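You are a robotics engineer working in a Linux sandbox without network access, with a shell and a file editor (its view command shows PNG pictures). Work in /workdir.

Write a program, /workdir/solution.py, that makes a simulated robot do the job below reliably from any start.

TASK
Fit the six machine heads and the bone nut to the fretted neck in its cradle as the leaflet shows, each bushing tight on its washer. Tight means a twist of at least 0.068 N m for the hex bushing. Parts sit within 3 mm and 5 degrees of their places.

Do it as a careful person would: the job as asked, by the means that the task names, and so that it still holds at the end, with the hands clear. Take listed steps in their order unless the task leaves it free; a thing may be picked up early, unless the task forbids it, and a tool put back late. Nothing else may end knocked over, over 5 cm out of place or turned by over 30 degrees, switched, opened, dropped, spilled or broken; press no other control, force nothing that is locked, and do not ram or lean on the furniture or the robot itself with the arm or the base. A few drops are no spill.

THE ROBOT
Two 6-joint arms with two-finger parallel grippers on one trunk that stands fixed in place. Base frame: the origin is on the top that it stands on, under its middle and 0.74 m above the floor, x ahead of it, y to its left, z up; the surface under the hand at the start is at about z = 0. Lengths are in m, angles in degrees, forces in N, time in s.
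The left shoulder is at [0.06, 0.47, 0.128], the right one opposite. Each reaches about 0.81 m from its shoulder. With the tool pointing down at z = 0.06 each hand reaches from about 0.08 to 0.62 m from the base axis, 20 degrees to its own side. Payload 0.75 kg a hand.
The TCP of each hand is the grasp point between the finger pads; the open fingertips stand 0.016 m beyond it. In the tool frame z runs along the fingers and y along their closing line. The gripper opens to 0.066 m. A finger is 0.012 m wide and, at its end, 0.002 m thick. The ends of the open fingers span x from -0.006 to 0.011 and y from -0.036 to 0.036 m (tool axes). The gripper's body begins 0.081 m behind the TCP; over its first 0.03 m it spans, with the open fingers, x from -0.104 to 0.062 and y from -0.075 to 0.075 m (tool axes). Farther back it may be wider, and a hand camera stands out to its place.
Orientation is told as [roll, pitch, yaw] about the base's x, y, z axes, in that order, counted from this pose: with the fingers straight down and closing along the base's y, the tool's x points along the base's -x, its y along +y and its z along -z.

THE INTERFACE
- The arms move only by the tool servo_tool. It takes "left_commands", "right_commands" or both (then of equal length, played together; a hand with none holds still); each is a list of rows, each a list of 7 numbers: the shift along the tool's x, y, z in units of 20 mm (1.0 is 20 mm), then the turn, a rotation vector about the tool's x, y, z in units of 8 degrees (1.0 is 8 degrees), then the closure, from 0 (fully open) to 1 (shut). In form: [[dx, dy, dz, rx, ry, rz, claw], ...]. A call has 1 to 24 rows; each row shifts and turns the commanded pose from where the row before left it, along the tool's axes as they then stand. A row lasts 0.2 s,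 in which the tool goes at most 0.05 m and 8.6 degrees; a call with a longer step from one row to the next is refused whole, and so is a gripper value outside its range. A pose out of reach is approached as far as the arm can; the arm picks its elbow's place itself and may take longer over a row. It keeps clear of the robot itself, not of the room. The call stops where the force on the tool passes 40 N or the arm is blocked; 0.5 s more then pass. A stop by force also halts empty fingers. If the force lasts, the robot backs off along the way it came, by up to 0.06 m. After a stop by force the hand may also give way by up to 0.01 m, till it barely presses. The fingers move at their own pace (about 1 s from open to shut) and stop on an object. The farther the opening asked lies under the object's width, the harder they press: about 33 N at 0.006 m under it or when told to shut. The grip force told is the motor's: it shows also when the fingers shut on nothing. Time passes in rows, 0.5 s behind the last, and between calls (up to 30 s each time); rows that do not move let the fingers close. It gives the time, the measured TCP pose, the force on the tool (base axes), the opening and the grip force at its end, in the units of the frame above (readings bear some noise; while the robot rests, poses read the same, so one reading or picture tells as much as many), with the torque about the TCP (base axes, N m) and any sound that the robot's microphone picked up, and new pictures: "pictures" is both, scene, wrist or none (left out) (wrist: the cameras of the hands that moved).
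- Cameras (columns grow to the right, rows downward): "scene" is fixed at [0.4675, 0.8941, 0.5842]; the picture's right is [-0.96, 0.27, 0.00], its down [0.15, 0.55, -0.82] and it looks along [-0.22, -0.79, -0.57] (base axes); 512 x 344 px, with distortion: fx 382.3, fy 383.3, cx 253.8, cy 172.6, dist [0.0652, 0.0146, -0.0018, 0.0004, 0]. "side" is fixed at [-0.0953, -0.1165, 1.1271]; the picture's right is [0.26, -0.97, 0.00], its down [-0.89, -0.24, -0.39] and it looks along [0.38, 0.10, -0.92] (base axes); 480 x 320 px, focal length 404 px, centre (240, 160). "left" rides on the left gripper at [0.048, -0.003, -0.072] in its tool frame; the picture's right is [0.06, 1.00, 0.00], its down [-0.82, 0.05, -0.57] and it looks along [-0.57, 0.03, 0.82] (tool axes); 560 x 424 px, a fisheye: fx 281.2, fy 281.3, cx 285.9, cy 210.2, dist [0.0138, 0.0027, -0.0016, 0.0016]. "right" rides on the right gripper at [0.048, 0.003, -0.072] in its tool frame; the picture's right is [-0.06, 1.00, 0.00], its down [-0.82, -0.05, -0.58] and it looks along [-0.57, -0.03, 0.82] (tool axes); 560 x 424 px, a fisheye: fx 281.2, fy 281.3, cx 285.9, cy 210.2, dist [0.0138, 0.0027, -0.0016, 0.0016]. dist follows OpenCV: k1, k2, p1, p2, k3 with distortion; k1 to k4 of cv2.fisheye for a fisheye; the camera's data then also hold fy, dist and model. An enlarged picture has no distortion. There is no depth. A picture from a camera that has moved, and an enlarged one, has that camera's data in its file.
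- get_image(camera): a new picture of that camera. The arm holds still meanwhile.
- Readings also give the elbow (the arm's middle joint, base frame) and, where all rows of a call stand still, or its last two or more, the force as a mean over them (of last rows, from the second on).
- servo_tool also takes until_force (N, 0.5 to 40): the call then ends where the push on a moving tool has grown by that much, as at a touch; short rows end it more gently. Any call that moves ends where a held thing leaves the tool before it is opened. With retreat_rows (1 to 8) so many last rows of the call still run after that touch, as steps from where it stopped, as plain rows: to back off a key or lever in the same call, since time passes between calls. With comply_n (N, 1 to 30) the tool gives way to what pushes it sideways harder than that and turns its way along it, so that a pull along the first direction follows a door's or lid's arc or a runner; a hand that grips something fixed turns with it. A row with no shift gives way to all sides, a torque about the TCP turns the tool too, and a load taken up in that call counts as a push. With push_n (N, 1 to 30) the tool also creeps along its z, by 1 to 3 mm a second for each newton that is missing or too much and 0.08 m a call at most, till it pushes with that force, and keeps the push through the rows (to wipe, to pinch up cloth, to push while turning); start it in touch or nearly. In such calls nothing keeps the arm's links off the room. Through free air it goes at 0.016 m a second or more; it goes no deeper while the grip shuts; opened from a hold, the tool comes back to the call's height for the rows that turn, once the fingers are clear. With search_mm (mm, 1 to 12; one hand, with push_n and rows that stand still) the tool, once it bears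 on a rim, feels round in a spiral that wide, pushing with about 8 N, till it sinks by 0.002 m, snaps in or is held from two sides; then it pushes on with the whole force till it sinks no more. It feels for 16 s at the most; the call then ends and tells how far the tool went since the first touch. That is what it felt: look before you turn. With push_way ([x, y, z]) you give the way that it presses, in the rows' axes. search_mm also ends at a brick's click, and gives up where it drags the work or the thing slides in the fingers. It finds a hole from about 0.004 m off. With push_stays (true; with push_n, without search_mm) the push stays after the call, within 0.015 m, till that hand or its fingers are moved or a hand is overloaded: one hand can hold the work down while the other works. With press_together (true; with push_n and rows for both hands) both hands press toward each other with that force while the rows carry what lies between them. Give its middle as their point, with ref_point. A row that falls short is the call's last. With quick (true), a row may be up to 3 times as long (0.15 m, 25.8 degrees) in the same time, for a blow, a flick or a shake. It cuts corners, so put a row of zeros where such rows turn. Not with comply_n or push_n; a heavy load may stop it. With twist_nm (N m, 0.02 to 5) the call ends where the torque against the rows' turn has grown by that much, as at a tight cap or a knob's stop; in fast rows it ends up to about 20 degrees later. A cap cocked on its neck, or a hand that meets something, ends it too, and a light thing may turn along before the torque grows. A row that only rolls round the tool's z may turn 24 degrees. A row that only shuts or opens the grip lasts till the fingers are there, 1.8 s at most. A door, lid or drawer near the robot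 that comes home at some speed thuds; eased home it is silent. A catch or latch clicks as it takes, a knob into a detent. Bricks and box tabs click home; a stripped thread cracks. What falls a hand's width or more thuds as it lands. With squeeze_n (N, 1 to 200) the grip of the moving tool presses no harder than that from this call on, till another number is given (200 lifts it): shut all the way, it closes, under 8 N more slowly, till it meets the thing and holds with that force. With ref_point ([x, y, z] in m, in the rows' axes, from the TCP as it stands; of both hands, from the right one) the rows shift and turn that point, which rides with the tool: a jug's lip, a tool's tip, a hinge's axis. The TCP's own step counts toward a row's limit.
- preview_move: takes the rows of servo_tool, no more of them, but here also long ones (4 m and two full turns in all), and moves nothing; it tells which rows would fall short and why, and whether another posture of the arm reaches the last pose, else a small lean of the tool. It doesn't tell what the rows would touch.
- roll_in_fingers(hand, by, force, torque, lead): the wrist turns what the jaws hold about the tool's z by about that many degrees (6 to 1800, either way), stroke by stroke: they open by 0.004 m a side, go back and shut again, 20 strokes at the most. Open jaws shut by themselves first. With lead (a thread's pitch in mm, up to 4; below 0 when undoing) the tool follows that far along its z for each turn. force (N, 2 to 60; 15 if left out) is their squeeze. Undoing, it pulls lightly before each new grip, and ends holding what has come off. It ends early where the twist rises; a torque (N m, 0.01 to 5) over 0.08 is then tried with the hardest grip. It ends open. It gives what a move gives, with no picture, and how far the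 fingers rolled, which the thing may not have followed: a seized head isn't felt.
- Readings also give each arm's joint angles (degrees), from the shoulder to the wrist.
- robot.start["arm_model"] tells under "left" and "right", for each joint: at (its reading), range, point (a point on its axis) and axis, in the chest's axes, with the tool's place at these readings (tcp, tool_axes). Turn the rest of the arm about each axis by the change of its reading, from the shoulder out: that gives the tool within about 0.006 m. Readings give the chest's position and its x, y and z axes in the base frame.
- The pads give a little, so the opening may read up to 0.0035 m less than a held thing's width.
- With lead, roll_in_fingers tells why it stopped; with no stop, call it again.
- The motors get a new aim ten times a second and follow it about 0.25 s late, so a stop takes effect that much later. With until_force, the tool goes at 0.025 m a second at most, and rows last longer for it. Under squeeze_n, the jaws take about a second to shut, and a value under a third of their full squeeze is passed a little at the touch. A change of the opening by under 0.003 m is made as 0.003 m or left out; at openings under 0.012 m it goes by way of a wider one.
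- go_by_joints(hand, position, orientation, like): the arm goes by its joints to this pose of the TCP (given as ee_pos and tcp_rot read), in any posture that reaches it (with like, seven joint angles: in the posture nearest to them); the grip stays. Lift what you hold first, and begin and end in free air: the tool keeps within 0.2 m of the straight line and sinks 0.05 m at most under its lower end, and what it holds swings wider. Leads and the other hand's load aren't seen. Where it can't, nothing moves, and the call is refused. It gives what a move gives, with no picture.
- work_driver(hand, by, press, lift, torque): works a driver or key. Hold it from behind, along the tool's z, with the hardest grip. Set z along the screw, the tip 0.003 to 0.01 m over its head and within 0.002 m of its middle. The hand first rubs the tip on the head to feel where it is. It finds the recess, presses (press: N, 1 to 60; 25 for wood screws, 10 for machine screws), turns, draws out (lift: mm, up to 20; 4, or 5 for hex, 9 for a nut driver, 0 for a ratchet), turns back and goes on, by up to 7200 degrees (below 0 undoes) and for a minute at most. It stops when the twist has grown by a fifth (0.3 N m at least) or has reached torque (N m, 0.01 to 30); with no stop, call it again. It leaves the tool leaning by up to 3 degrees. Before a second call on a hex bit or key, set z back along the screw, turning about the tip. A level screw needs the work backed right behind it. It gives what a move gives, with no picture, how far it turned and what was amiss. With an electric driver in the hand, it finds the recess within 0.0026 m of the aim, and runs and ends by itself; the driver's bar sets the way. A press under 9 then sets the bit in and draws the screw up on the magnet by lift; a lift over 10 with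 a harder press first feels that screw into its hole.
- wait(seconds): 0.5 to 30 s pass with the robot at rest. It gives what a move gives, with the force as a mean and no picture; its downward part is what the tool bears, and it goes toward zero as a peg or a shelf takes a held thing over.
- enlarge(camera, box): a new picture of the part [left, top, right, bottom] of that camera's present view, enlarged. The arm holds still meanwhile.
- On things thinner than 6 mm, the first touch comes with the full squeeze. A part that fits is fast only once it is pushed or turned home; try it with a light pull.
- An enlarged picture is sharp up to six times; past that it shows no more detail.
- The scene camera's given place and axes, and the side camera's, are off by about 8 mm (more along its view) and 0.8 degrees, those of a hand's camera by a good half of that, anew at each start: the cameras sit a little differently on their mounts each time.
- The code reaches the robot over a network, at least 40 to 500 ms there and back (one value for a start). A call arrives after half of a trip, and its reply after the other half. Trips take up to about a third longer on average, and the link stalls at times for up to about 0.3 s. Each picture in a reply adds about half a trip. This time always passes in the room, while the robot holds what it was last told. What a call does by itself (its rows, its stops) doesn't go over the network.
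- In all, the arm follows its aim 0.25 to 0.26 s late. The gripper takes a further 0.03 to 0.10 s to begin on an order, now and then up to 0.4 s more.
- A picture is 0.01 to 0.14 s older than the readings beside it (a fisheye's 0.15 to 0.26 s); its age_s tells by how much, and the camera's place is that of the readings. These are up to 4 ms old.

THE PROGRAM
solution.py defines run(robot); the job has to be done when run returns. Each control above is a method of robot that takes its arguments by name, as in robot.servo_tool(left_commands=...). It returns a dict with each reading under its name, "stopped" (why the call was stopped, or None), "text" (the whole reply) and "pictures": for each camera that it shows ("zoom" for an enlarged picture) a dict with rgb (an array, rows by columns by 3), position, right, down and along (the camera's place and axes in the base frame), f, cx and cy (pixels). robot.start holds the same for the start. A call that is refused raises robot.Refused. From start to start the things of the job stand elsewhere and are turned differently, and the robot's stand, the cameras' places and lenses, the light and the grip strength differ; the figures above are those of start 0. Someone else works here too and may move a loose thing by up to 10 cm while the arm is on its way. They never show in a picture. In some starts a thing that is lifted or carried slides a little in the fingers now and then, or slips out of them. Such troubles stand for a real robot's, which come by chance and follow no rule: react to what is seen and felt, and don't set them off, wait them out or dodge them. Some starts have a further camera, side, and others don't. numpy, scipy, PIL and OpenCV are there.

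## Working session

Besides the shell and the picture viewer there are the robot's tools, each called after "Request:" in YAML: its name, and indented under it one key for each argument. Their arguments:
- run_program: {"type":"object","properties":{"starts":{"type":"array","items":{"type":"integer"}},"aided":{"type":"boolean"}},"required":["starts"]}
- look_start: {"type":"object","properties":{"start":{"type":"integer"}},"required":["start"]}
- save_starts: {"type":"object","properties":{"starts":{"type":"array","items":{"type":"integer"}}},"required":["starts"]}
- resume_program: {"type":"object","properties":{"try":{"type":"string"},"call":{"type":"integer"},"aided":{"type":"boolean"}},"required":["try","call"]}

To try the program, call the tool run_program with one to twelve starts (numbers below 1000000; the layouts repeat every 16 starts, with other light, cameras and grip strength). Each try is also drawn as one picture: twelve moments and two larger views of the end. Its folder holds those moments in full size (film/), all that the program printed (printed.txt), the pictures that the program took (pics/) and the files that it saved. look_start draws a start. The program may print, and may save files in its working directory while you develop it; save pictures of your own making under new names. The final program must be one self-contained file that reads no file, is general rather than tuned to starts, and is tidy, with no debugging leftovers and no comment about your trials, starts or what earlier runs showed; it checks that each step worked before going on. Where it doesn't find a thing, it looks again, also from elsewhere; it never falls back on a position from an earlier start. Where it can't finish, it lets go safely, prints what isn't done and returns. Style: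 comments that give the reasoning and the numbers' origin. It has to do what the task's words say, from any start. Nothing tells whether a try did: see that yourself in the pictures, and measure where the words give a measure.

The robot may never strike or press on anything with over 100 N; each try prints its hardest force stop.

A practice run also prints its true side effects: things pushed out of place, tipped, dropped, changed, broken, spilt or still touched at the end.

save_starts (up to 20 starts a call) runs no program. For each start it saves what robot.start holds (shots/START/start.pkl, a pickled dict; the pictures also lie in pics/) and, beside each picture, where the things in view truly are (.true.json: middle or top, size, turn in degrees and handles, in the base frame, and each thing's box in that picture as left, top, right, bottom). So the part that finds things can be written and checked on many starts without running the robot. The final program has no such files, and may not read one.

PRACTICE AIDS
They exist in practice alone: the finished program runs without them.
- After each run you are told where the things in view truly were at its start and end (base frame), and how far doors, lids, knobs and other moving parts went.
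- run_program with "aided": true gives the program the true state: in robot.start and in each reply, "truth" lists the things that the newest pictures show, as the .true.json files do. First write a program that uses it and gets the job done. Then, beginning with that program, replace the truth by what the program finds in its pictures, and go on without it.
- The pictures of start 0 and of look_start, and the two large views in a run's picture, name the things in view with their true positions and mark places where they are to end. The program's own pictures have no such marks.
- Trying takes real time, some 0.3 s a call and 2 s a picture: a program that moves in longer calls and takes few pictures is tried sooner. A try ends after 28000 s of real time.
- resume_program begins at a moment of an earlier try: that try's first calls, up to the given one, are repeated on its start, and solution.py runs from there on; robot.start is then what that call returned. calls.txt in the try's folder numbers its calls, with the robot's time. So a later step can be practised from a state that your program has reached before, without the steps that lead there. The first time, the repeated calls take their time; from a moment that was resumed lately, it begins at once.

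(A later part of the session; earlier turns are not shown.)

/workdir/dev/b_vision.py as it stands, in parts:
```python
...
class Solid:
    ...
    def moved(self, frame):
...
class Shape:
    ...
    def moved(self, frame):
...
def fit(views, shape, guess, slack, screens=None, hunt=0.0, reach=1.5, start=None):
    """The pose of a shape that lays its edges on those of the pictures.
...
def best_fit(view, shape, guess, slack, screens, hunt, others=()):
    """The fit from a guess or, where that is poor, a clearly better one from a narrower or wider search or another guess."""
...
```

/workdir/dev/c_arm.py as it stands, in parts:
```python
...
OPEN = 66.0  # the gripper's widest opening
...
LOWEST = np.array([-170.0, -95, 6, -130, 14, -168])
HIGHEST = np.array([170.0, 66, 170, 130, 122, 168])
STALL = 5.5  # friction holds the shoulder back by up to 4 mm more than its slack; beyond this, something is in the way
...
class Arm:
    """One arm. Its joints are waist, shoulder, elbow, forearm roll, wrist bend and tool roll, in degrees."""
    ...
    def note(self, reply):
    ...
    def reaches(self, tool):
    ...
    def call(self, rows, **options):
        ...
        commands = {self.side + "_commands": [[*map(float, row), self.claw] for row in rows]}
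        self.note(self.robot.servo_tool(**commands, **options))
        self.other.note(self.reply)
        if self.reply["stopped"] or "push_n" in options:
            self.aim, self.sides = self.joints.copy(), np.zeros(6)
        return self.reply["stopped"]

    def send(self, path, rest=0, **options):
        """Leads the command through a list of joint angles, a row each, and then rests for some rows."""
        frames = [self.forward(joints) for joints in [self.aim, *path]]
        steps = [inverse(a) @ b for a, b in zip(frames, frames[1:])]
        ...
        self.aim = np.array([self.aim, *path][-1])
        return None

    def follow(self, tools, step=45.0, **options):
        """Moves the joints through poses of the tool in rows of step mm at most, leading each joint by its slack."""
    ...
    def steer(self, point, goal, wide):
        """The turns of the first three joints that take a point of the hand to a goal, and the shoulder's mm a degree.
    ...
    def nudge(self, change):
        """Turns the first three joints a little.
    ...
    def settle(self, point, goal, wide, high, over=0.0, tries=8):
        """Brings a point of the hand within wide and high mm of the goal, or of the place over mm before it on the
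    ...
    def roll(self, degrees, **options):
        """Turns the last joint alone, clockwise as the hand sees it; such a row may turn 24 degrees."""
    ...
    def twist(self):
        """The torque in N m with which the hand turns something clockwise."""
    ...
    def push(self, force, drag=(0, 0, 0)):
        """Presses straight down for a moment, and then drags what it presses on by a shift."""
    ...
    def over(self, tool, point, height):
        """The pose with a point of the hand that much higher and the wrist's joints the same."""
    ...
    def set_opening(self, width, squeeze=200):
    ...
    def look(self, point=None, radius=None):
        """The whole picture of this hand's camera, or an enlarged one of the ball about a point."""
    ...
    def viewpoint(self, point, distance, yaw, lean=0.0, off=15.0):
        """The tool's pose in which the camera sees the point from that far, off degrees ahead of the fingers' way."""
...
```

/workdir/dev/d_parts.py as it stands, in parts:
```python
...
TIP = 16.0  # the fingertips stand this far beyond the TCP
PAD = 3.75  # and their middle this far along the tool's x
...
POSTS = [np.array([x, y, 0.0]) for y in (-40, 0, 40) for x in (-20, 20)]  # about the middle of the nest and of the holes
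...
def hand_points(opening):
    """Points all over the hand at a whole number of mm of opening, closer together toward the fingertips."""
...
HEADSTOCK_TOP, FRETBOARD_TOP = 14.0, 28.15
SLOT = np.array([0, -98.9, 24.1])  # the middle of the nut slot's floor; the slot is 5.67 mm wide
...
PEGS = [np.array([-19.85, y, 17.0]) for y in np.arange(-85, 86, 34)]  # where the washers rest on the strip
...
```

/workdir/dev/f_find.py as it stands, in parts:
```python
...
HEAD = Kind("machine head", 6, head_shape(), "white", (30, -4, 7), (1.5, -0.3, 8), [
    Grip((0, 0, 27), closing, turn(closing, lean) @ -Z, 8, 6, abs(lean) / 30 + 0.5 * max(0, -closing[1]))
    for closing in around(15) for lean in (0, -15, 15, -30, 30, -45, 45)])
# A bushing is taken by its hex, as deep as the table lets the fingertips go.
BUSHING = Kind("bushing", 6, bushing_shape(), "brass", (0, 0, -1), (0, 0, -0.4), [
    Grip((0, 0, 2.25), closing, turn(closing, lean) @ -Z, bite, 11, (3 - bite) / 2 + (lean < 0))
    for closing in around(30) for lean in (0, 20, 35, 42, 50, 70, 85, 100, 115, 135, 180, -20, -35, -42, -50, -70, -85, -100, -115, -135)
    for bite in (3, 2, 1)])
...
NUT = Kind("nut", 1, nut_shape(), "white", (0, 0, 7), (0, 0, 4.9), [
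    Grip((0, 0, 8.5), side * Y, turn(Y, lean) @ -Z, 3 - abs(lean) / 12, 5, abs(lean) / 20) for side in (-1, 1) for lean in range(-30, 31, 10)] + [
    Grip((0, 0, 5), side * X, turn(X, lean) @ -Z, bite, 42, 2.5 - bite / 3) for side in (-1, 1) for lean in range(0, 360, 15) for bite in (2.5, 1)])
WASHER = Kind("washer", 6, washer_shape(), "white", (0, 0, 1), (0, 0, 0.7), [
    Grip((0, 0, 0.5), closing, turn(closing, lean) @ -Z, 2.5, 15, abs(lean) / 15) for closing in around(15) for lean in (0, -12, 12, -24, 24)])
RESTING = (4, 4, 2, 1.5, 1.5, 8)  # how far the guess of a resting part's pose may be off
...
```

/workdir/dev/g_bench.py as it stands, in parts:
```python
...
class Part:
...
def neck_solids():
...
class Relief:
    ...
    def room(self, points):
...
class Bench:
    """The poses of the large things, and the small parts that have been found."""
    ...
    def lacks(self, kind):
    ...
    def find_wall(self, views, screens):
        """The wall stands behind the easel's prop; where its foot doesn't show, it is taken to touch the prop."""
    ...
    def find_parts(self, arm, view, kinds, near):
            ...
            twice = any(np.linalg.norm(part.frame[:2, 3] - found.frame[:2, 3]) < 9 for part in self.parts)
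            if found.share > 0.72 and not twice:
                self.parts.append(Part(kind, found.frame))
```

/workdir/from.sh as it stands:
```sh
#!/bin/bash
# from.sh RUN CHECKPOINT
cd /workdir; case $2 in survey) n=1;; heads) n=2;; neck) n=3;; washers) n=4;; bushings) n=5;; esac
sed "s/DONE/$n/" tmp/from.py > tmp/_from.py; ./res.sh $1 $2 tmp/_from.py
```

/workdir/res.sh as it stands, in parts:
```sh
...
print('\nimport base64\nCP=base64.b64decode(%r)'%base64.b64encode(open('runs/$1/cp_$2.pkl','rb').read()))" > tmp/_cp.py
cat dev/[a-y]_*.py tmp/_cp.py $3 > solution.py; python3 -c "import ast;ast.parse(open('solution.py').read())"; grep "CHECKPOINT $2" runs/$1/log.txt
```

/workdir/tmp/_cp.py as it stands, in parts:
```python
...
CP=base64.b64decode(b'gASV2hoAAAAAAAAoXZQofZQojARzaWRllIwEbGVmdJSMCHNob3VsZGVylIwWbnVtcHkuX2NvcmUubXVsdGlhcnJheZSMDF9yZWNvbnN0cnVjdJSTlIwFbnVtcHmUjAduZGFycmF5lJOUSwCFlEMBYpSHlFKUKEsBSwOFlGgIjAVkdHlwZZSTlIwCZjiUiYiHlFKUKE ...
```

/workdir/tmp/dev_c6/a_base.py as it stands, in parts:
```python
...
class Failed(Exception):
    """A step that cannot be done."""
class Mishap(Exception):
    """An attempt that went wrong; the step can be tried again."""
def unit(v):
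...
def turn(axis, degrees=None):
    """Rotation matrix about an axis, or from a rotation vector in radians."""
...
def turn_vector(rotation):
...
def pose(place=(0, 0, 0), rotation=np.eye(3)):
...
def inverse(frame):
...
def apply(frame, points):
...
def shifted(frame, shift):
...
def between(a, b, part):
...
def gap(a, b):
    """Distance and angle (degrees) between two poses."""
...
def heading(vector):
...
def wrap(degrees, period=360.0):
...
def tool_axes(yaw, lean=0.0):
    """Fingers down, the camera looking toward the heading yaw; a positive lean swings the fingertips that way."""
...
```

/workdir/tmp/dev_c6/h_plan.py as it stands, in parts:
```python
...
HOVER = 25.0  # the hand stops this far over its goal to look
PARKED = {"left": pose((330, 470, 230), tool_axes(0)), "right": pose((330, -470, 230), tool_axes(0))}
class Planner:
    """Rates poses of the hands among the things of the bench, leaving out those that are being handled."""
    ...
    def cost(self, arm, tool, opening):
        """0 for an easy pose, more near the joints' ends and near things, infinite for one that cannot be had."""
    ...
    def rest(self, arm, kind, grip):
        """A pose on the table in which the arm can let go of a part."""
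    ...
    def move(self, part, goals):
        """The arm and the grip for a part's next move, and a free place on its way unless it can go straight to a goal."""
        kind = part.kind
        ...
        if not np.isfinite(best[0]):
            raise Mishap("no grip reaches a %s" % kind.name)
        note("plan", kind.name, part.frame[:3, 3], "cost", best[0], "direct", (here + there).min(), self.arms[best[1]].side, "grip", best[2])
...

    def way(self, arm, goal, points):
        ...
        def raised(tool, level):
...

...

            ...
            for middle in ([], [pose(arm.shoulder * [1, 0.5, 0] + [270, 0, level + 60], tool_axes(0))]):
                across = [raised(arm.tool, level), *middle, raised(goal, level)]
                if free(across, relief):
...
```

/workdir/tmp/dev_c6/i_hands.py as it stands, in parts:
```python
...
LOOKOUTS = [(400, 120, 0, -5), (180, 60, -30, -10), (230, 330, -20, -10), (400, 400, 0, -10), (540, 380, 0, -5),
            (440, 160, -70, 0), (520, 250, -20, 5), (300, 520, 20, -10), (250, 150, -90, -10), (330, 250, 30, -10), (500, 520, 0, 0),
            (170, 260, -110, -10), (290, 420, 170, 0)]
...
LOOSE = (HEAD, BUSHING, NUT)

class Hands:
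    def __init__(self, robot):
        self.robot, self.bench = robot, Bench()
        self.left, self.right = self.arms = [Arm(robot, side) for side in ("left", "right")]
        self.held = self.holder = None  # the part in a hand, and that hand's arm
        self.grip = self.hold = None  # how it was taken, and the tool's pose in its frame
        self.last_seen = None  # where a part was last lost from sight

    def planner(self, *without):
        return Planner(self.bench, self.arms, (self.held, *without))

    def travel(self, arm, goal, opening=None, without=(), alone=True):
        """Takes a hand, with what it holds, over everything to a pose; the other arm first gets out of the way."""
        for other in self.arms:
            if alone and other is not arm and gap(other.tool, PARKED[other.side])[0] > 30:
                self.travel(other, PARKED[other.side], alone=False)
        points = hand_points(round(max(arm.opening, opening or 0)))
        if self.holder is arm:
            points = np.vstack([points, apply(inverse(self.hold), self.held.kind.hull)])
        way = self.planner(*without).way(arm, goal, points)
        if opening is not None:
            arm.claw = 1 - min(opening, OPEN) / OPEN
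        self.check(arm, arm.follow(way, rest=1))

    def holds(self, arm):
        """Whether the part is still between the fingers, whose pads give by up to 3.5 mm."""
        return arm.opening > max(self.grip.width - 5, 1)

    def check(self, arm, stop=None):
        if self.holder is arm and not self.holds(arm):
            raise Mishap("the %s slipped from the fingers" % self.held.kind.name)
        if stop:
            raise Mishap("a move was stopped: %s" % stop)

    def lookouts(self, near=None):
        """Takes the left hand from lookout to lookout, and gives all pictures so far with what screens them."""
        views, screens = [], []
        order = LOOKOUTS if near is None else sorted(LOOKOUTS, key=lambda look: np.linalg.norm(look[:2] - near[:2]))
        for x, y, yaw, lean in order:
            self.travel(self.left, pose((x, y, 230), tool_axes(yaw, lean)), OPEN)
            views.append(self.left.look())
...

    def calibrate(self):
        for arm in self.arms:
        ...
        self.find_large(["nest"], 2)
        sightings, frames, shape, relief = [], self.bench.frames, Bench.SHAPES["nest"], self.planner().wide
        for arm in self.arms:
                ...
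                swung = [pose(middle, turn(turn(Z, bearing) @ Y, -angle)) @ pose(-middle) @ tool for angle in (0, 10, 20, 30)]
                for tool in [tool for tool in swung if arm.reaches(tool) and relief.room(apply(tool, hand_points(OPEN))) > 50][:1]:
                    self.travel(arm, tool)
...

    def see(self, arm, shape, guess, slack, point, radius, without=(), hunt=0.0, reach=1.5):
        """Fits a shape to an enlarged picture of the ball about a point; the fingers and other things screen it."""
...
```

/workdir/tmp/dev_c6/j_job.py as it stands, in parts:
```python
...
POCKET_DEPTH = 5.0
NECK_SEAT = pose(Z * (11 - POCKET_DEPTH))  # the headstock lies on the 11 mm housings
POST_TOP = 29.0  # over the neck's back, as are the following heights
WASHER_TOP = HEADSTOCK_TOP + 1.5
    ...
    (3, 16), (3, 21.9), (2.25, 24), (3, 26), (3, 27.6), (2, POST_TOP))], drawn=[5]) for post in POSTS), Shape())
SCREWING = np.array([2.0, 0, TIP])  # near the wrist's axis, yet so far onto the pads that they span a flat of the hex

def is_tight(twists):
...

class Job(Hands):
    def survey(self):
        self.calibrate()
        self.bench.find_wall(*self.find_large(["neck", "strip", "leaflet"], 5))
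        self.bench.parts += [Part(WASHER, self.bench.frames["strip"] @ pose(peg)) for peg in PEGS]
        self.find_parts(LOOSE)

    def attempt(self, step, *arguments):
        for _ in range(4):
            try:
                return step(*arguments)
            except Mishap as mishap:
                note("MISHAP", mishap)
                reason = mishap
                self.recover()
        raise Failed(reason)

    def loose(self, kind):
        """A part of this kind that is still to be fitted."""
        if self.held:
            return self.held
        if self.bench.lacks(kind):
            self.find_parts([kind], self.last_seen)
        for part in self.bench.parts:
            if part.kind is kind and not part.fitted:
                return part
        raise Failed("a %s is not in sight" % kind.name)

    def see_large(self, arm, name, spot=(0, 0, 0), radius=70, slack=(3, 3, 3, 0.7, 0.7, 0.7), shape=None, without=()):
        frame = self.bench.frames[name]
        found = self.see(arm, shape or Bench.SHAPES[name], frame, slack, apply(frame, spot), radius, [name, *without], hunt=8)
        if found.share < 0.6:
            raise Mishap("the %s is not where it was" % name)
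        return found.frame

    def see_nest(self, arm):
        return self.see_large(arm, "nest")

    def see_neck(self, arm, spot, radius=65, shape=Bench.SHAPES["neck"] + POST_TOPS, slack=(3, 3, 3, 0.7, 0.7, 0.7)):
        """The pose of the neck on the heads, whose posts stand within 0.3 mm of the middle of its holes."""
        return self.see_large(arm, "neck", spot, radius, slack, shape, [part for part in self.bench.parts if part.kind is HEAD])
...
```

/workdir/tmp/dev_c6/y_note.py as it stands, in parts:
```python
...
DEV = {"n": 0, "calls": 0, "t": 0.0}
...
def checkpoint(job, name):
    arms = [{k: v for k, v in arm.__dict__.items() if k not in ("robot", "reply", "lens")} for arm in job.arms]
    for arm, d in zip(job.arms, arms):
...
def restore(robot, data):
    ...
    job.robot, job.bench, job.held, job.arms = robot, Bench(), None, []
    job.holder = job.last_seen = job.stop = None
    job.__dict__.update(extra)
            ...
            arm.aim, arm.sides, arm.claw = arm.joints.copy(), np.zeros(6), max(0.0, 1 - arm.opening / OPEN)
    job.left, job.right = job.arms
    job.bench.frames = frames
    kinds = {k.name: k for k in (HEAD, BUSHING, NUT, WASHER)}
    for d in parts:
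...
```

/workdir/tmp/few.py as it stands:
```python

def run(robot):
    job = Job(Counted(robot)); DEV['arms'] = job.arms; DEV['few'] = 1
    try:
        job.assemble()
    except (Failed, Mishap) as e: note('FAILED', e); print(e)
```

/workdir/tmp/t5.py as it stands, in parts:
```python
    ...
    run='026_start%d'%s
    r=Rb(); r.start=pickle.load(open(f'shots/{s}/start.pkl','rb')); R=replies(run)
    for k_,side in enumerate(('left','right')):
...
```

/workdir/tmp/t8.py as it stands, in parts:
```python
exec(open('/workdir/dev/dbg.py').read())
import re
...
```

```bash
cd /workdir; python3 - <<'E'
import re
def sub(path, old, new, count=1):
    s=open(path).read(); assert s.count(old)>=1, (path, old); open(path,'w').write(s.replace(old,new) if count==0 else s.replace(old,new,count))
sub('dev/g_bench.py','''            if found.share > 0.72 and not twice:
                self.parts.append(Part(kind, found.frame))''','''            if found.share > 0.76 and not twice:
                self.parts.insert(0, Part(kind, found.frame))  # a part that has fallen may lie in the others' way, so it goes first''')
sub('dev/c_arm.py','''        self.note(self.robot.servo_tool(**commands, **options))
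        self.other.note(self.reply)
        if self.reply["stopped"] or "push_n" in options:
            self.aim, self.sides = self.joints.copy(), np.zeros(6)
        return self.reply["stopped"]''','''        try:
            self.note(self.robot.servo_tool(**commands, **options))
            self.other.note(self.reply)
            stop = self.reply["stopped"]
        except self.robot.Refused as refusal:
            stop = "refused: %s" % refusal
        if stop or "push_n" in options:
            self.aim, self.sides = self.joints.copy(), np.zeros(6)
        return stop''')
sub('dev/f_find.py','for lean in (0, -15, 15, -30, 30, -45, 45)])','for lean in (0, -15, 15, -30, 30, -42, 42, -52, 52, -70, 70, -90, 90)])')
s=open('dev/i_hands.py').read()
head=s[:s.index('class Hands:')]
cal=s[s.index('    def calibrate(self):'):s.index('    def see(self')]
cal=cal.replace('''                for tool in [tool for tool in swung if arm.reaches(tool) and relief.room(apply(tool, hand_points(OPEN))) > 50][:1]:''','''                for tool in self.free_looks(arm, swung)[:1]:''').replace('sightings, frames, shape, relief = [], self.bench.frames, Bench.SHAPES["nest"], self.planner().wide','sightings, frames, shape = [], self.bench.frames, Bench.SHAPES["nest"]')
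body='''class Hands:
    def __init__(self, robot):
        self.robot, self.bench = robot, Bench()
        self.left, self.right = self.arms = [Arm(robot, side) for side in ("left", "right")]
        self.left.other, self.right.other = self.right, self.left
        self.held = self.holder = self.origin = None  # the part in a hand, that hand's arm, and where the part lay
        self.grip = self.hold = None  # how it was taken, and the tool's pose in its frame
        self.last_seen = None  # where a part was last lost from sight

    def planner(self, *without):
        return Planner(self.bench, self.arms, (self.held, *without))

    def travel(self, arm, goal, opening=None, without=(), alone=True):
        """Takes a hand, with what it holds, over everything to a pose; the other arm first gets out of the way."""
        if alone and gap(arm.other.tool, PARKED[arm.other.side])[0] > 30:
            self.travel(arm.other, PARKED[arm.other.side], alone=False)
        points = hand_points(round(max(arm.opening, opening or 0)))
        if self.holder is arm:
            points = np.vstack([points, apply(inverse(self.hold), self.held.kind.hull)])
        way = self.planner(*without).way(arm, goal, points)
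        if opening is not None:
            arm.claw = 1 - min(opening, OPEN) / OPEN
        self.check(arm, arm.follow(way, rest=1))

    def holds(self, arm):
        """Whether the part is still between the fingers, whose pads give by up to 3.5 mm."""
        return arm.opening > max(self.grip.width - 5, 1)

    def check(self, arm, stop=None):
        if self.holder is arm:
            self.held.frame = arm.tool @ inverse(self.hold)
            if not self.holds(arm):
                raise Mishap("the %s slipped from the fingers" % self.held.kind.name)
        if stop:
            raise Mishap("a move was stopped: %s" % stop)

    def free_looks(self, arm, tools):
        relief = self.planner().wide
        return [tool for tool in tools if arm.reaches(tool) and relief.room(apply(tool, hand_points(OPEN))) > 30]

    def lookouts(self, near=None):
        """Takes the left hand from lookout to lookout, and gives all pictures so far with what screens them."""
        views, screens, arm = [], [], self.left
        tools = [pose((x, y, 230), tool_axes(yaw, lean)) for x, y, yaw, lean in LOOKOUTS]
        if near is not None:
            close = [arm.viewpoint(near * [1, 1, 0], 270, heading(near - arm.shoulder) + yaw, 5, 25) for yaw in (0, 75, -75)]
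            tools = self.free_looks(arm, close) + sorted(tools, key=lambda tool: np.linalg.norm(tool[:2, 3] - near[:2]))
        for tool in tools:
            self.travel(arm, tool, OPEN)
            views.append(arm.look())
            screens.append(arm.screens())
            note("lookout", view=views[-1])
            yield views, screens

    def find_large(self, names, least, near=None):
        for views, screens in self.lookouts(near):
            if len(views) >= least and self.bench.find_large(views, screens, names):
                return views, screens
        raise Failed("not in sight: " + " or ".join(names))

    def find_parts(self, kinds, near=None):
        for views, _ in self.lookouts(near):
            self.bench.find_parts(self.left, views[-1], kinds, near)
            if not any(map(self.bench.lacks, kinds)):
                return

    def find_washers(self):
        """Finds the strip anew, and looks which of its pegs carry a washer; both its ways round look much the same."""
        bench = self.bench
        bench.parts = [part for part in bench.parts if part.kind is not WASHER or part.fitted]
        self.find_large(["strip"], 3, bench.frames["strip"][:3, 3])
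        middle = bench.frames["strip"][:3, 3]
        self.travel(self.left, self.left.viewpoint(middle, 240, heading(middle - self.left.shoulder), 10, 25))
        frames = [bench.frames["strip"] @ pose(peg * [side, 1, 1]) for side in (1, -1) for peg in PEGS]
        fits = [self.see(self.left, WASHER.shape, frame, RESTING, frame[:3, 3], 14, hunt=4) for frame in frames]
        fits = sorted(fits, key=lambda found: -found.share)[:bench.lacks(WASHER)]
        bench.parts += [Part(WASHER, found.frame) for found in fits if found.share > 0.76]

''' + cal + '''    def see(self, arm, shape, guess, slack, point, radius, without=(), hunt=8.0, others=()):
        """Fits a shape to an enlarged picture of the ball about a point; the fingers and other things screen it."""
        view, screens = arm.look(point, radius), arm.screens() + self.bench.screens(point, radius, without)
        found = best_fit(view, shape, guess, slack, screens, hunt, others)
        note("see", found.share, found.count, "moved", apply(found.frame, apply(inverse(guess), point)) - point, np.degrees(turn_vector(found.frame[:3, :3] @ guess[:3, :3].T)), view=view, items=[(shape, found.frame)], screens=screens)
        return found

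    def see_part(self, arm, part, slack, hunt, others=()):
        """Sets a part's pose from a close look, and tells whether it was seen about where it was thought to be."""
        middle = part.kind.hull.min(0) / 2 + part.kind.hull.max(0) / 2
        radius = np.linalg.norm(part.kind.hull - middle, axis=1).max() + hunt / 2 + 1
        found = self.see(arm, part.kind.shape, part.frame, slack, apply(part.frame, middle), radius, [part], hunt, others)
        if found.share > 0.68:
            part.frame = found.frame
        return found.share > 0.68

    def swung(self, axis, angles):
        """The poses of the held part, had it swung either way about an axis of the tool through the pads."""
        spot = apply(inverse(self.hold), self.grip.spot)
        return [self.holder.tool @ pose(spot, turn(axis, sign * angle)) @ pose(-spot) @ inverse(self.hold)
                for angle in angles for sign in (-1, 1)]

    def see_held(self, arm):
        """Sets how the part lies in the fingers, and tells whether it showed; it may have slid, swung or rolled there."""
        others = self.swung(Y, (15, 35, 60)) + self.swung(Z, (25, 45)) + [self.held.frame @ pose(rotation=turn(Z, 30))]
        seen = self.see_part(arm, self.held, (2, 2, 2, 6, 6, 6), 5, others)
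        self.hold = inverse(self.held.frame) @ arm.tool
        note("in hand", seen, (self.hold @ inverse(self.grip.hold))[:3, 3], np.degrees(turn_vector(self.grip.hold[:3, :3].T @ self.hold[:3, :3])))
        return seen

    def descend(self, arm, tool, point, wide=0.6, high=0.6, over=0.0):
        """Lowers the hand to a pose, with a point of it (in the tool's frame) that close to its place, or over mm short of it.

        The last mm are gone in steps that each mend the side error, so that the shoulder need not turn back.
        """
        goal = apply(tool, point)
        start = min(7.0, (apply(arm.tool, point) - goal)[2] - 3)
        self.check(arm, arm.follow([between(arm.tool, arm.over(tool, point, start), part) for part in (0.4, 0.8, 1)], step=12))
        trail = []
        for height in np.arange(start - 2.5, over + 0.5, -2.5):
            trail.append(apply(arm.tool, point) - goal)
            self.check(arm, arm.settle(point, goal + Z * height, wide, 1.0, tries=1))
        trail.append(apply(arm.tool, point) - goal)
        self.check(arm, arm.settle(point, goal, wide, high, over))
        note("descend", *[t.round(1) for t in trail], "->", apply(arm.tool, point) - goal, gap(arm.tool, tool)[1])

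    def sink(self, arm, point, goal, depth):
        """Lowers a point of the hand past a rim to its goal depth mm under that, and tells how far under the rim it got.

        Till it is past the rim only the shoulder moves, which keeps the aim best.
        """
        lead, height, trail = 0.0, (apply(arm.tool, point) - goal)[2], []
        for _ in range(14):
            if height < 0.8 or lead > STALL:
                break
            step, before = min(3.0, height + 0.5), height
            self.check(arm, arm.nudge(arm.steer(point, goal + Z * (height - step), np.inf if height > depth - 1.5 else 1.0)[0]))
            height = (apply(arm.tool, point) - goal)[2]
            lead = max(0.0, lead + step - before + height) * (height < depth + 1.2)
            trail.append(np.r_[apply(arm.tool, point) - goal, lead].round(1))
        note("sink", depth, *trail)
        return depth - height

    def rise(self, arm, height=HOVER):
        self.check(arm, arm.follow([shifted(arm.tool, Z * height * part) for part in (0.15, 0.4, 0.7, 1)]))

    def close_on(self, arm, part, grip):
        self.descend(arm, part.frame @ grip.hold, apply(inverse(grip.hold), grip.spot))
        self.held, self.holder, self.origin, self.grip, self.hold = part, arm, part.frame, grip, inverse(part.frame) @ arm.tool
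        self.hold = self.hold @ pose(Y * apply(inverse(self.hold), grip.spot)[1])  # the closing fingers centre it
        arm.set_opening(0)
        note("gripped", arm.opening, arm.reply[arm.side + "_gripper_force"])

    def take(self, arm, part, grip):
        self.travel(arm, arm.over(part.frame @ grip.hold, apply(inverse(grip.hold), grip.spot), HOVER), grip.gape, [part])
        before = part.frame
        if not self.see_part(arm, part, RESTING, 8):
            self.lose(part)
            raise Mishap("a %s is no longer where it was" % part.kind.name)
        if gap(before, part.frame)[0] > 7 or gap(before, part.frame)[1] > 12:
            raise Mishap("a %s has been moved" % part.kind.name)
        self.close_on(arm, part, grip)
        self.rise(arm)
        self.see_held(arm)

    def release(self, arm):
        self.held = self.holder = None
        arm.set_opening(self.grip.gape)
        self.rise(arm)

    def lose(self, part):
        self.bench.parts = [other for other in self.bench.parts if other is not part]
        self.last_seen = part.frame[:3, 3]

    def set_down(self, stop):
        """Puts the held part down in a resting pose; if it has swung in the fingers, it tips back by itself."""
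        arm, part, tool = self.holder, self.held, stop @ self.grip.hold
        lowest = min(apply(tool @ inverse(self.hold), part.kind.hull)[:, 2].min(), apply(tool, hand_points(0))[:, 2].min())
        tool = shifted(tool, Z * (apply(stop, part.kind.hull)[:, 2].min() + 0.5 - lowest))
        point = apply(inverse(self.hold), self.grip.spot)
        self.travel(arm, arm.over(tool, point, HOVER))
        self.descend(arm, tool, point, 2, 0.8)
        self.release(arm)
        part.frame = shifted(stop, (part.frame[:3, 3] - stop[:3, 3]) * [1, 1, 0])

    def put_aside(self):
        """Frees the hand: a small part goes to a bare place on the table, a washer or the neck back to where it lay."""
        self.set_down(self.planner().rest(self.holder, self.held.kind, self.grip) if self.held.kind in LOOSE else self.origin)

    def recover(self):
        """After a mishap: gets the hands off the work, and forgets the place of a part that has fallen."""
        for arm in self.arms:
            if arm.tool[2, 3] < 110:
                arm.follow([shifted(arm.tool, Z * height) for height in (4, 10, 18, 25)])
        if self.held and not self.holds(self.holder):
            note("LOST", self.held.kind.name, self.held.frame[:3, 3], view=self.holder.look())
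            self.lose(self.held)
            self.held = self.holder = None

    def fitness(self, goals):
        """The cost of putting the held part on each goal as it now lies in the fingers; the last 2 mm it may slide."""
        spot, planner = apply(inverse(self.hold), self.grip.spot), self.planner()
        on_pads = abs(spot[0] - PAD) < 4.5 and spot[2] < TIP + 0.7
        return [planner.cost(self.holder, shifted(goal @ self.hold, Z * 2), self.grip.gape) if on_pads else np.inf for goal in goals]

    def bring(self, part, goals):
        """Takes a part in a grip that suits one of the goals, if need be after putting it down elsewhere."""
        for _ in range(5):
            stop = None
            if not self.held:
                move = self.planner(part).move(part, goals)
                if move is None:
                    self.bench.parts.sort(key=lambda other: other is part)  # it may come free when the others are gone
                    break
                arm, grip, stop = move
                self.take(arm, part, grip)
            costs = self.fitness(goals)
            if min(costs) < (np.inf if stop is None else 3):
                return goals[np.argmin(costs)]
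            self.put_aside() if stop is None else self.set_down(stop)
        raise Mishap("no grip on a %s suits its place" % part.kind.name)
'''
open('dev/i_hands.py','w').write(head+body)
sub('dev/h_plan.py','''            raise Mishap("no grip reaches a %s" % kind.name)''','''            return None''')
sub('dev/h_plan.py','''unless it can go straight to a goal."""''','''unless it can go straight to a goal; or None."""''')
E
```

```text
(no output)
```

```bash
cd /workdir; python3 - <<'E'
def sub(path, old, new):
    s=open(path).read(); assert s.count(old)==1, (path, old, s.count(old)); open(path,'w').write(s.replace(old,new))
sub('dev/h_plan.py','''                across = [raised(arm.tool, level), *middle, raised(goal, level)]''','''                across = [raised(arm.tool, level), *middle, raised(shifted(goal, Z * 10), level)]''')
sub('dev/i_hands.py','''    def lookouts(self, near=None):''','''    def look_across(self, point, yaws):
        """Takes the left camera to where it sees a point from 45 degrees above, toward the first heading that it can."""
        tools = self.free_looks(self.left, [self.left.viewpoint(point, 170, yaw, 25, 20) for yaw in yaws])
        if not tools:
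            raise Mishap("the left hand finds no place to look from")
        self.travel(self.left, tools[0], OPEN)
        return self.left

    def lookouts(self, near=None):''')
s=open('dev/j_job.py').read()
head=s[:s.index('class Job(Hands):')]
body='''class Job(Hands):
    def survey(self):
        self.bench = Bench()
        self.calibrate()
        self.bench.find_wall(*self.find_large(["neck", "strip", "leaflet"], 5))
        self.bench.parts += [Part(WASHER, self.bench.frames["strip"] @ pose(peg)) for peg in PEGS]
        self.find_parts(LOOSE)

    def loose(self, kind):
        """A part of this kind that is still to be fitted."""
        if self.held:
            return self.held
        if kind is WASHER and self.bench.lacks(kind):
            self.find_washers()
        if self.bench.lacks(kind):
            self.find_parts([kind], self.last_seen)
        for part in self.bench.parts:
            if part.kind is kind and not part.fitted:
                return part
        raise Failed("a %s is not in sight" % kind.name)

    def see_large(self, arm, name, spot=(0, 0, 0), radius=70, slack=STANDING, shape=None, without=(), others=()):
        frame = self.bench.frames[name]
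        found = self.see(arm, shape or Bench.SHAPES[name], frame, slack, apply(frame, spot), radius, [name, *without], others=others)
        if found.share < 0.65:
            raise Mishap("the %s is not where it was" % name)
        return found.frame

    def see_nest(self, arm, spot=None):
        return self.see_large(arm, "nest")

    def see_neck(self, arm, spot, shape=Bench.SHAPES["neck"] + POST_TOPS, slack=STANDING):
        """The pose of the neck on the heads, whose posts stand within 0.3 mm of the middle of its holes."""
        return self.see_large(arm, "neck", spot, 60, slack, shape, [part for part in self.bench.parts if part.kind is HEAD])

    def put(self, part, work, seats, foot, depth, wide, enough):
        """Lowers a part into the seat on the work that suits the arms best, and gives the arm and that seat.

        The part's foot meets a rim depth mm before it is home; it has to come within wide mm of its line, and enough mm
        past the rim. The hand lands up to 1 mm off by chance, so a part that stays on the rim is lifted and tried again.
        """
        frame, see_work = self.bench.frames[work], self.see_nest if work == "nest" else self.see_neck
        goal = self.bring(part, [frame @ seat for seat in seats])
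        arm, seat = self.holder, inverse(frame) @ goal
        for _ in range(8):
            self.travel(arm, arm.over(goal @ self.hold, apply(inverse(self.hold), foot), depth + 16))
            goal = see_work(arm, seat[:3, 3]) @ seat
            if not self.see_held(arm) and part.kind is not WASHER:  # a washer's thin edges are easily lost among the posts
                raise Mishap("the %s does not show in the fingers" % part.kind.name)
            if not np.isfinite(self.fitness([shifted(goal, Z * 1.5)])[0]):
                raise Mishap("a %s has shifted in the fingers" % part.kind.name)
            tool, point = goal @ self.hold, apply(inverse(self.hold), foot)
            if gap(arm.tool, tool)[1] > 12:
                continue  # the arm's errors change with its posture, so after a large turn it has to look again
            self.descend(arm, arm.over(tool, point, depth), point, wide, 1.3, 2.7)
            sunk = self.sink(arm, point, apply(goal, foot), depth)
            if sunk > enough:
                self.see_held(arm)  # the hand also sinks where the rim tips the part over in the fingers
                off = inverse(goal) @ part.frame
                miss = apply(off, foot) - foot
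                note("sunk", sunk, miss, np.degrees(np.arccos(off[2, 2])))
                if off[2, 2] > np.cos(np.radians(10)) and np.linalg.norm(miss[:2]) < 2.5 and miss[2] < depth - enough + 1.5:
                    self.release(arm)
                    return arm, seat
            self.rise(arm, 22 + max(sunk, 0))
        raise Mishap("a %s does not go into its place" % part.kind.name)

    def press(self, spot, force, drag=(0, 0, 0)):
        """Presses on a spot of the neck with shut fingers."""
        planner = self.planner()
        tools = [self.bench.frames["neck"] @ pose(spot, tool_axes(yaw, lean)) @ pose(-FINGERTIPS)
                 for yaw in (0, 90, 180, 270) for lean in (0, 15, 30)]
        arm, tool = min(itertools.product(self.arms, tools), key=lambda way: planner.cost(way[0], shifted(way[1], Z * 5), 0) + way[1][2, 2])
        self.travel(arm, arm.over(tool, FINGERTIPS, HOVER), 30)
        tool = self.see_neck(arm, spot, Bench.SHAPES["neck"], HANGING) @ inverse(self.bench.frames["neck"]) @ tool
        arm.set_opening(0)
        self.descend(arm, shifted(tool, Z * 3), FINGERTIPS, 0.7, 1.2)
        self.check(arm, arm.push(force, drag))
        note("pressed", apply(arm.tool, FINGERTIPS) - apply(tool, FINGERTIPS), arm.force)
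        self.rise(arm)

    def fit_head(self, post):
        part, seat = self.loose(HEAD), pose(post - Z * POCKET_DEPTH, turn(Z, 0 if post[0] > 0 else 180))
        arm, _ = self.put(part, "nest", [seat], (0, 0, 0), POCKET_DEPTH, 0.4, 2.5)
        goal = self.see_nest(arm) @ seat
        seen = self.see_part(arm, part, (2, 2, 2, 5, 5, 5), 4)
        off = inverse(goal) @ part.frame
        note("SEATED head", off[:3, 3], np.degrees(turn_vector(off[:3, :3])))
        # From above, a head's height reads up to 3 mm too great; on the rim it would be 5 mm more.
        if not seen or np.linalg.norm(off[:2, 3]) > 2.5 or off[2, 3] > 4.2 or gap(off, pose())[1] > 7:
            raise Mishap("a machine head does not sit in its pocket")
        part.frame, part.fitted = self.bench.frames["nest"] @ seat, True

    def take_neck(self):
        """The right hand takes the neck by its middle, while the left camera looks at the headstock and the nest."""
        frames, watcher, arm = self.bench.frames, self.left, self.right
        planner, goal, before = self.planner("neck"), frames["nest"] @ NECK_SEAT, frames["neck"]
        grip = NECK.grips[np.argmin(np.minimum(planner.costs(NECK, before), 50)[1] + planner.costs(NECK, goal)[1])]
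        self.travel(watcher, watcher.viewpoint(apply(goal, [0, 0, 30]), 230, -75, 15, 15), OPEN)
        self.travel(arm, shifted(before @ grip.hold, Z * 40), grip.gape + 4, alone=False)
        try:
            frames["neck"] = self.see_large(watcher, "neck", HEADSTOCK_MIDDLE, 95, others=[goal, shifted(before, -Z * before[2, 3])])
        except Mishap:
            self.find_large(["neck"], 3, before[:3, 3])
            raise
        if gap(before, frames["neck"])[0] > 10 or gap(before, frames["neck"])[1] > 3:
            raise Mishap("the neck has been moved")
        if np.linalg.norm((before - goal)[:2, 3]) > 70:  # else it covers the nest
            frames["nest"] = self.see_nest(watcher)
        self.close_on(arm, Part(NECK, self.see_large(arm, "neck", grip.spot, 50, (3, 3, 3, 0.5, 0.5, 1))), grip)

    def watch_neck(self):
        """Sets the hold on the neck from the left camera, and tells how far its holes are off the posts, its angle and its height."""
        frames = self.bench.frames
        frames["neck"] = self.held.frame
        frames["neck"] = self.held.frame = self.see_large(self.left, "neck", HEADSTOCK_MIDDLE, 95, (6, 6, 10, 2, 2, 2), others=self.swung(Y, (3, 6, 10)))
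        self.hold = inverse(frames["neck"]) @ self.right.tool
        off = inverse(frames["nest"] @ NECK_SEAT) @ frames["neck"]
        note("neck off", off[:3, 3], np.degrees(turn_vector(off[:3, :3])), self.right.force)
        return np.linalg.norm((apply(off, POSTS) - POSTS)[:, :2], axis=1).max(), gap(off, pose())[1], off[2, 3]

    def lower_neck(self):
        """The posts are 2 mm thinner than the holes all round, and their tips 1 mm more."""
        arm, start, goal = self.right, self.held.frame, self.bench.frames["nest"] @ NECK_SEAT

        def move(frame, height, wide=np.inf):
            self.check(arm, arm.follow([shifted(frame, Z * height) @ self.hold], step=12))
            seen = self.watch_neck()
            if seen[0] > wide:
                self.check(arm, arm.settle(inverse(self.hold)[:3, 3], apply(goal, Z * height), 0.6, 3, tries=3))
                seen = self.watch_neck()
            return seen

        for frame, height in ((start, 25), (start, (goal - start)[2, 3] + 50), (goal, 50), (goal, 42)):
            move(frame, height)
        for tries in range(8):
            miss, angle, _ = move(goal, 35 + 3 * (tries % 2), 1.3)
            if miss < 1.3 + 0.1 * tries and angle < 1 + 0.1 * tries:
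                break
        else:
            raise Mishap("the neck's holes do not come over the posts")
        for height in (28, 20, 13, 7, 1, -2, -5):
            if move(goal, height, 1.1 if height > 5 else np.inf)[2] < 1.5:
                break
        self.release(arm)

    def seat_neck(self):
        """The holes are only 0.3 mm wider than the heads' collars, so the neck may hang on them till it is pressed and drawn home."""
        frames, drag = self.bench.frames, np.zeros(3)
        for force in (10, 12, 14, 16):
            self.press((0, 20, HEADSTOCK_TOP), force, drag)
            lying, frames["neck"] = frames["neck"], frames["nest"] @ NECK_SEAT
            arm = self.look_across(apply(frames["neck"], Z * HEADSTOCK_TOP), (-60, -90, -30))
            neck = self.see_large(arm, "neck", Z * HEADSTOCK_TOP, 65, HANGING, others=[lying])
            off = inverse(self.see_neck(arm, Z * HEADSTOCK_TOP, POST_TOPS, HANGING)) @ neck
            note("SEATED neck", off[:3, 3], np.degrees(turn_vector(off[:3, :3])), "from nest", (inverse(frames["neck"]) @ neck)[:3, 3])
            if off[2, 3] < 1.7:
                return
            drag, frames["neck"] = -frames["neck"][:3, :2] @ unit(off[:2, 3]) * 4, neck
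        raise Mishap("the neck does not lie on the heads")

    def fit_neck(self):
        if not self.held:
            self.take_neck()
        self.lower_neck()
        self.seat_neck()

    def see_on_post(self, arm, part, post, heights, play):
        """Sets the pose of a part that sits on a post at about one of the heights, and gives its height over the neck's back."""
        for yaws in ((), (-60, -30), (-120, -90)):
            if yaws:
                arm = self.look_across(apply(self.bench.frames["neck"], post + Z * HEADSTOCK_TOP), yaws)
            neck = self.see_neck(arm, post + Z * HEADSTOCK_TOP)
            view = arm.look(apply(neck, post + Z * (np.mean(heights) + 1)), 14)
            screens = arm.screens() + POST_TOPS.moved(neck).solids + [neck_solids()[0].moved(neck)] * (part.kind is BUSHING)
            found = max((fit([view], part.kind.shape, neck @ pose(post + Z * height, turn(Z, yaw)), (play, play, 1, 2, 2, 15), [screens])
                         for height in heights for yaw in ((0, 20, 40) if part.kind is BUSHING else (0,))), key=lambda one: one.share)
            off = inverse(neck) @ found.frame
            note("ON POST", part.kind.name, found.share, off[:3, 3] - post, np.degrees(turn_vector(off[:3, :3])), view=view, items=[(part.kind.shape, found.frame)], screens=screens)
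            if found.share > 0.66:
                part.frame = found.frame
                return off[2, 3]
        self.lose(part)
        raise Mishap("a %s does not show on its post" % part.kind.name)

    def put_over_post(self, part, post, height, foot, step):
        """Threads a part onto a post, down to a height at which the fingers still clear the headstock, and lets it slide on."""
        seats = [pose(post + Z * height, turn(Z, yaw)) for yaw in range(0, 360, step)]
        return self.put(part, "neck", seats, np.array([0, 0, foot]), POST_TOP - height - foot, 0.4, 4.0)[0]

    def fit_washer(self, post):
        part = self.loose(WASHER)
        self.see_on_post(self.put_over_post(part, post, HEADSTOCK_TOP + 4.5, 0, 30), part, post, [HEADSTOCK_TOP], 1.0)
        part.fitted = True

    def run_down(self, arm, part, height):
        """Screws a bushing on in strokes of the wrist, and tells whether it came tight."""
        seat, flats = part.frame[:3, 3] - Z * (height - WASHER_TOP), heading(part.frame[:3, 0])
        for stroke in range(int((height - WASHER_TOP) * 360 / 300) + 3):
            back = wrap(heading(arm.tool[:3, 0]) - flats, 60)
            self.check(arm, arm.roll(back - 60 * np.floor((arm.joints[5] + back - LOWEST[5]) / 60)))
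            tips = seat + Z * max(1.2, height - WASHER_TOP - 1.5)
            if stroke:
                self.check(arm, arm.settle(SCREWING, tips, 0.8, 0.6, tries=5))
            else:
                self.descend(arm, shifted(arm.tool, tips - apply(arm.tool, SCREWING)), SCREWING, 0.8, 0.6)
            arm.set_opening(0)
            if arm.sides[1] < 0:  # a shoulder that went up last would creep on, off the hex
                self.check(arm, arm.nudge([0, 0.01, 0]))
            before, twists, at = arm.joints[5], [], apply(arm.tool, SCREWING) - tips
            stop = arm.roll(HIGHEST[5] - before, twist_nm=0.06)
            note("stroke", arm.joints[5] - before, arm.opening, arm.twist(), arm.force, at, apply(arm.tool, SCREWING) - tips)
            while stop and "torque" in stop and len(twists) < 14 and arm.joints[5] < HIGHEST[5] and not is_tight(twists):
                self.check(arm, arm.roll(3))
                twists.append(arm.twist())
            if twists: note("  twists", np.array(twists), arm.opening)
            height, flats, gripped = height - (arm.joints[5] - before) / 360, heading(arm.tool[:3, 0]), 8 < arm.opening < 10.2
            arm.set_opening(22)
            if is_tight(twists) or not gripped:
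                break
        self.rise(arm, 14)
        return is_tight(twists)

    def fit_bushing(self, post):
        part, arm, tight, neck = self.loose(BUSHING), self.left, False, self.bench.frames["neck"]
        if self.held or np.linalg.norm((part.frame[:3, 3] - apply(neck, post))[:2]) > 5:
            self.put_over_post(part, post, 27, -8.45, 15)
        axes = neck[:3, :3] @ tool_axes(heading(apply(neck, post) - arm.shoulder))
        hover = pose(apply(neck, post + Z * (POST_TOP + TIP + 9)), axes)
        for _ in range(5):
            self.travel(arm, hover, 22, [part])
            height = self.see_on_post(arm, part, post, np.arange(WASHER_TOP, 29, 2), 0.3)
            if tight and height < WASHER_TOP + 1.2:
                part.fitted = True
                return
            if gap(arm.tool, hover)[0] > 20:
                self.travel(arm, hover, 22, [part])
            tight = self.run_down(arm, part, height)
        raise Mishap("a bushing does not come tight")

    def fit_nut(self):
        part = self.loose(NUT)
        _, seat = self.put(part, "neck", [pose(SLOT, turn(Z, yaw)) for yaw in (0, 180)], (0, 0, 0), FRETBOARD_TOP - SLOT[2], 0.3, 2.0)
        self.press(SLOT + Z * 10, 10)
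        arm = self.look_across(apply(self.bench.frames["neck"], SLOT), (-90, -70, -50))
        part.frame = goal = self.see_neck(arm, SLOT) @ seat
        seen = self.see_part(arm, part, (2, 0.3, 2, 2, 3, 1), 4, [shifted(goal, Z * 4)])  # the slot leaves it 0.3 mm of play
        off = inverse(goal) @ part.frame
        note("SEATED nut", off[:3, 3], np.degrees(turn_vector(off[:3, :3])))
        if not seen or gap(off, pose())[0] > 2.5 or gap(off, pose())[1] > 4.5:
            raise Mishap("the nut does not sit in its slot")
        part.fitted = True

    def steps(self):
        """The leaflet's steps in its order, each with a name."""
        def six(name, step):
            return [("%s %d" % (name, k + 1), functools.partial(step, post)) for k, post in enumerate(POSTS)]
        return [("finding the parts", self.survey), *six("machine head", self.fit_head), ("neck", self.fit_neck),
                *six("washer", self.fit_washer), *six("bushing", self.fit_bushing), ("nut", self.fit_nut)]

    def attempt(self, step):
        """Does a step, trying again after a mishap; a part that has failed twice in the same grip is taken anew."""
        in_hand = 0
        for _ in range(8):
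            try:
                if in_hand > 1 and self.held.kind in LOOSE:
                    self.put_aside()
                    in_hand = 0
                return step()
            except Mishap as mishap:
                note("MISHAP", mishap)
                reason = mishap
                self.recover()
                in_hand = in_hand + 1 if self.held else 0
        raise Failed(reason)

    def leave(self):
        """Puts down what is held, and takes the hands clear of the work."""
        try:
            if self.held:
                self.put_aside()
            for arm in self.arms:
                self.travel(arm, PARKED[arm.side], OPEN, alone=False)
        except (Failed, Mishap) as reason:
            print("The hands could not be parked: %s." % reason)
            self.recover()
'''
head=head.replace('''SCREWING =''','''HEADSTOCK_MIDDLE = (0, -10, HEADSTOCK_TOP)
STANDING, HANGING = (3, 3, 3, 0.7, 0.7, 0.7), (3, 3, 5, 0.7, 0.7, 0.7)  # how far the guess of a large thing's pose may be off
FINGERTIPS = np.array([PAD, 0, TIP])
SCREWING =''')
open('dev/j_job.py','w').write(head+body)
sub('dev/y_note.py','if k not in ("robot", "reply", "lens")}','if k not in ("robot", "reply", "lens", "other")}')
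sub('dev/y_note.py','''    job.left, job.right = job.arms
''','''    job.left, job.right = job.arms
    job.left.other, job.right.other = job.right, job.left
''')
sub('dev/y_note.py','job.holder = job.last_seen = job.stop = None','job.holder = job.last_seen = job.origin = None')
open('dev/y_note.py','a').write('''

def dev_run(job, first=0, skip=()):
    DEV["arms"] = job.arms
    for k, (name, step) in enumerate(job.steps()):
        if k < first or k in skip:
            continue
        try:
            job.attempt(step)
        except Failed as reason:
            note("FAILED", name, reason)
            print("FAILED", name, reason)
            break
        checkpoint(job, str(k))
    else:
        print("done")
    job.leave()
''')
open('tmp/full.py','w').write('''

def run(robot):
    dev_run(Job(Counted(robot)))
''')
open('tmp/few.py','w').write('''

def run(robot):
    dev_run(Job(Counted(robot)), skip=[9, 10, 11, 12, 13, 15, 16, 17, 18, 19])
''')
open('tmp/from.py','w').write('''

def run(robot):
    dev_run(restore(Counted(robot), CP), DONE + 1)
''')
open('from.sh','w').write('''#!/bin/bash
# from.sh RUN STEP (0 survey, 1-6 heads, 7 neck, 8-13 washers, 14-19 bushings): resume after that step
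cd /workdir; sed "s/DONE/$2/" tmp/from.py > tmp/_from.py; ./res.sh $1 $2 tmp/_from.py
''')
E
sed -i 's/grep "CHECKPOINT \$2"/grep "CHECKPOINT $2\\$"/' res.sh; cat res.sh | tail -1
cat > tmp/plan.py <<'E'
exec(open('/workdir/dev/dbg.py').read())
def note(*a,**k): pass
print([(k.name,len(k.grips),len(k.rests)) for k in (HEAD,BUSHING,NUT,WASHER)],len(hand_points(20)))
class Rb: pass
def chain(job,p,G):
    out=[]
    for _ in range(4):
        m=job.planner(p).move(p,G)
        if m is None: return ' '.join(out)+' NONE'
        arm,grip,stop=m; out.append(arm.side[0]+str(p.kind.grips.index(grip)))
        if stop is None: return ' '.join(out)
        p.frame=stop
    return ' '.join(out)+' LOOP'
for s in map(int,sys.argv[1:]):
    r=Rb(); r.start=pickle.load(open(f'shots/{s}/start.pkl','rb')); job=Job(r)
    f=sorted(glob.glob(f'runs/*_start{s}/bench.pkl')+glob.glob(f'runs/*_start{s}/cp_survey.pkl'))
    if not f: continue
    d=pickle.load(open(f[-1],'rb')); K={k.name:k for k in LOOSE}
    fr,parts=(d[0],d[1]) if 'bench' in f[-1] else (d[1],[(p['kind'],p['frame']) for p in d[2] if p['kind'] in K])
    job.bench.frames=fr; job.bench.parts=[Part(K[n],f) for n,f in parts]
    t0=time.time(); out=[]
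    for p,post in zip([p for p in job.bench.parts if p.kind is HEAD],POSTS):
        g=fr['nest']@pose(post-Z*5.,turn(Z,0 if post[0]>0 else 180)); out.append(chain(job,p,[g])); p.frame=g
    fr['neck']=fr['nest']@NECK_SEAT; out.append('||')
    for p,post in zip([p for p in job.bench.parts if p.kind is BUSHING],POSTS):
        G=[fr['neck']@pose(post+Z*27,turn(Z,a)) for a in range(0,360,15)]; at=p.frame[:2,3].round()
        c=chain(job,p,G); out.append(c+(str(at) if ' ' in c else '')); p.frame=shifted(G[0],-Z*11.5)
    for p in job.bench.parts:
        if p.kind is NUT: out.append('|| '+chain(job,p,[fr['neck']@pose(SLOT,turn(Z,y)) for y in (0,180)]))
    print(s,', '.join(out),'%.0fs'%(time.time()-t0),flush=True)
E
(python3 tmp/plan.py 0 1 2 3 4 5 6 7 > tmp/p1.txt 2>&1 &) ; python3 tmp/plan.py 8 9 10 11 12 13 14 15; sleep 20; cat tmp/p1.txt
```

```text
cat dev/[a-y]_*.py tmp/_cp.py $3 > solution.py; python3 -c "import ast;ast.parse(open('solution.py').read())"; grep "CHECKPOINT $2\$" runs/$1/log.txt
[('machine head', 312, 4), ('bushing', 954, 2), ('nut', 110, 3), ('washer', 120, 2)] 810
8 l143, l91, l78, l156, l0, l130, ||, l283, l613, l626 l613[183. 419.], l613, l614, l614, || l4 22s
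9 l130, l117, l91, l0, l156, l78, ||, l283,  NONE[690. 276.], l864 l613[141.  16.], l613, l618 l613[557. 239.], r621 l613[502. -62.], || l38 l36 l36 l36 LOOP 44s
10 l117, l0, l143, l26, l84, l143, ||, l613, l284, l291 l611[498.  40.], l611, l613, l613, || l38 l36 l36 l36 LOOP 24s
11 l65, l26, l65, l52, l65, l78, ||, l284, l614,  NONE[661. 162.], l611, l625 l613[509. -40.], l612, || r4 25s
12 l91, l117, l156, l130, l81, ||, l284,  NONE[606. 183.], l613, l615 l613[329. 189.], l612, l283, || l5 24s
13 l156, l26, l65, l52, l106, l26, ||, l611, l614, l621 l608[539. 186.], l285 l613[273. 180.], l611, l621 l613[679. 312.], || l3 31s
14 l91, l0, l65, l26, l2, l26, ||, l614, l611, l618 l613[569. 205.], l283, l618 l613[566. 407.], l622 l613[577. 295.], || l3 33s
15 l156, l26, l156, l69, l156, l78, ||, l621 l613[431.   4.], l618 l608[250. 235.], l618 l613[157. 121.], l295 l611[636. 368.], l608, l612, ||  NONE 41s
[('machine head', 312, 4), ('bushing', 954, 2), ('nut', 110, 3), ('washer', 120, 2)] 810
0 l156, l121, l117, l78, l65, l39, ||, l613, l612, l625 l613[643. 220.], l614, l615 l614[551. 236.], l614, ||  NONE 31s
1 l117, l65, l105, l0, l78, l52, ||, l613, l613, l611, l613, l612, l612, || l8 15s
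2 l156, l92, l130, l143, l117, l26, ||, l613, l613, l615 l613[390. 137.], l626 l613[518. 118.], l614, l613, || l3 28s
3 l65, l143, l92, l104, l156, l104, ||, l283, l282, l618 l613[225. 274.], l281,  NONE[682. 384.], l609, || l3 26s
4 l56, l0, l130, l13, l78, l93, ||, l283, l615 l613[369. 183.], l614, l283, l283, r621 l613[ 508. -103.], ||  NONE 28s
5 l156, l91, l65, l143, l156, l143, ||, r610, l625 l613[597. 168.], l613,  NONE[710. 182.], l607, l609, || l86 l36 l36 l36 LOOP 26s
6 l52, l130, l65, l13, l156, l158, ||, l618 l613[356. 278.], l615 l613[580. 239.], l282, l613, l618 l613[181. 169.], l612, || l85 l36 l36 l36 LOOP 35s
7 l156, l78, l117, l130, l132, l143, ||, l613,  NONE[662. 138.], l615 l613[187.  31.], l621 l613[110. 312.], l621 l614[238. 447.], l613, || l4 40s
```

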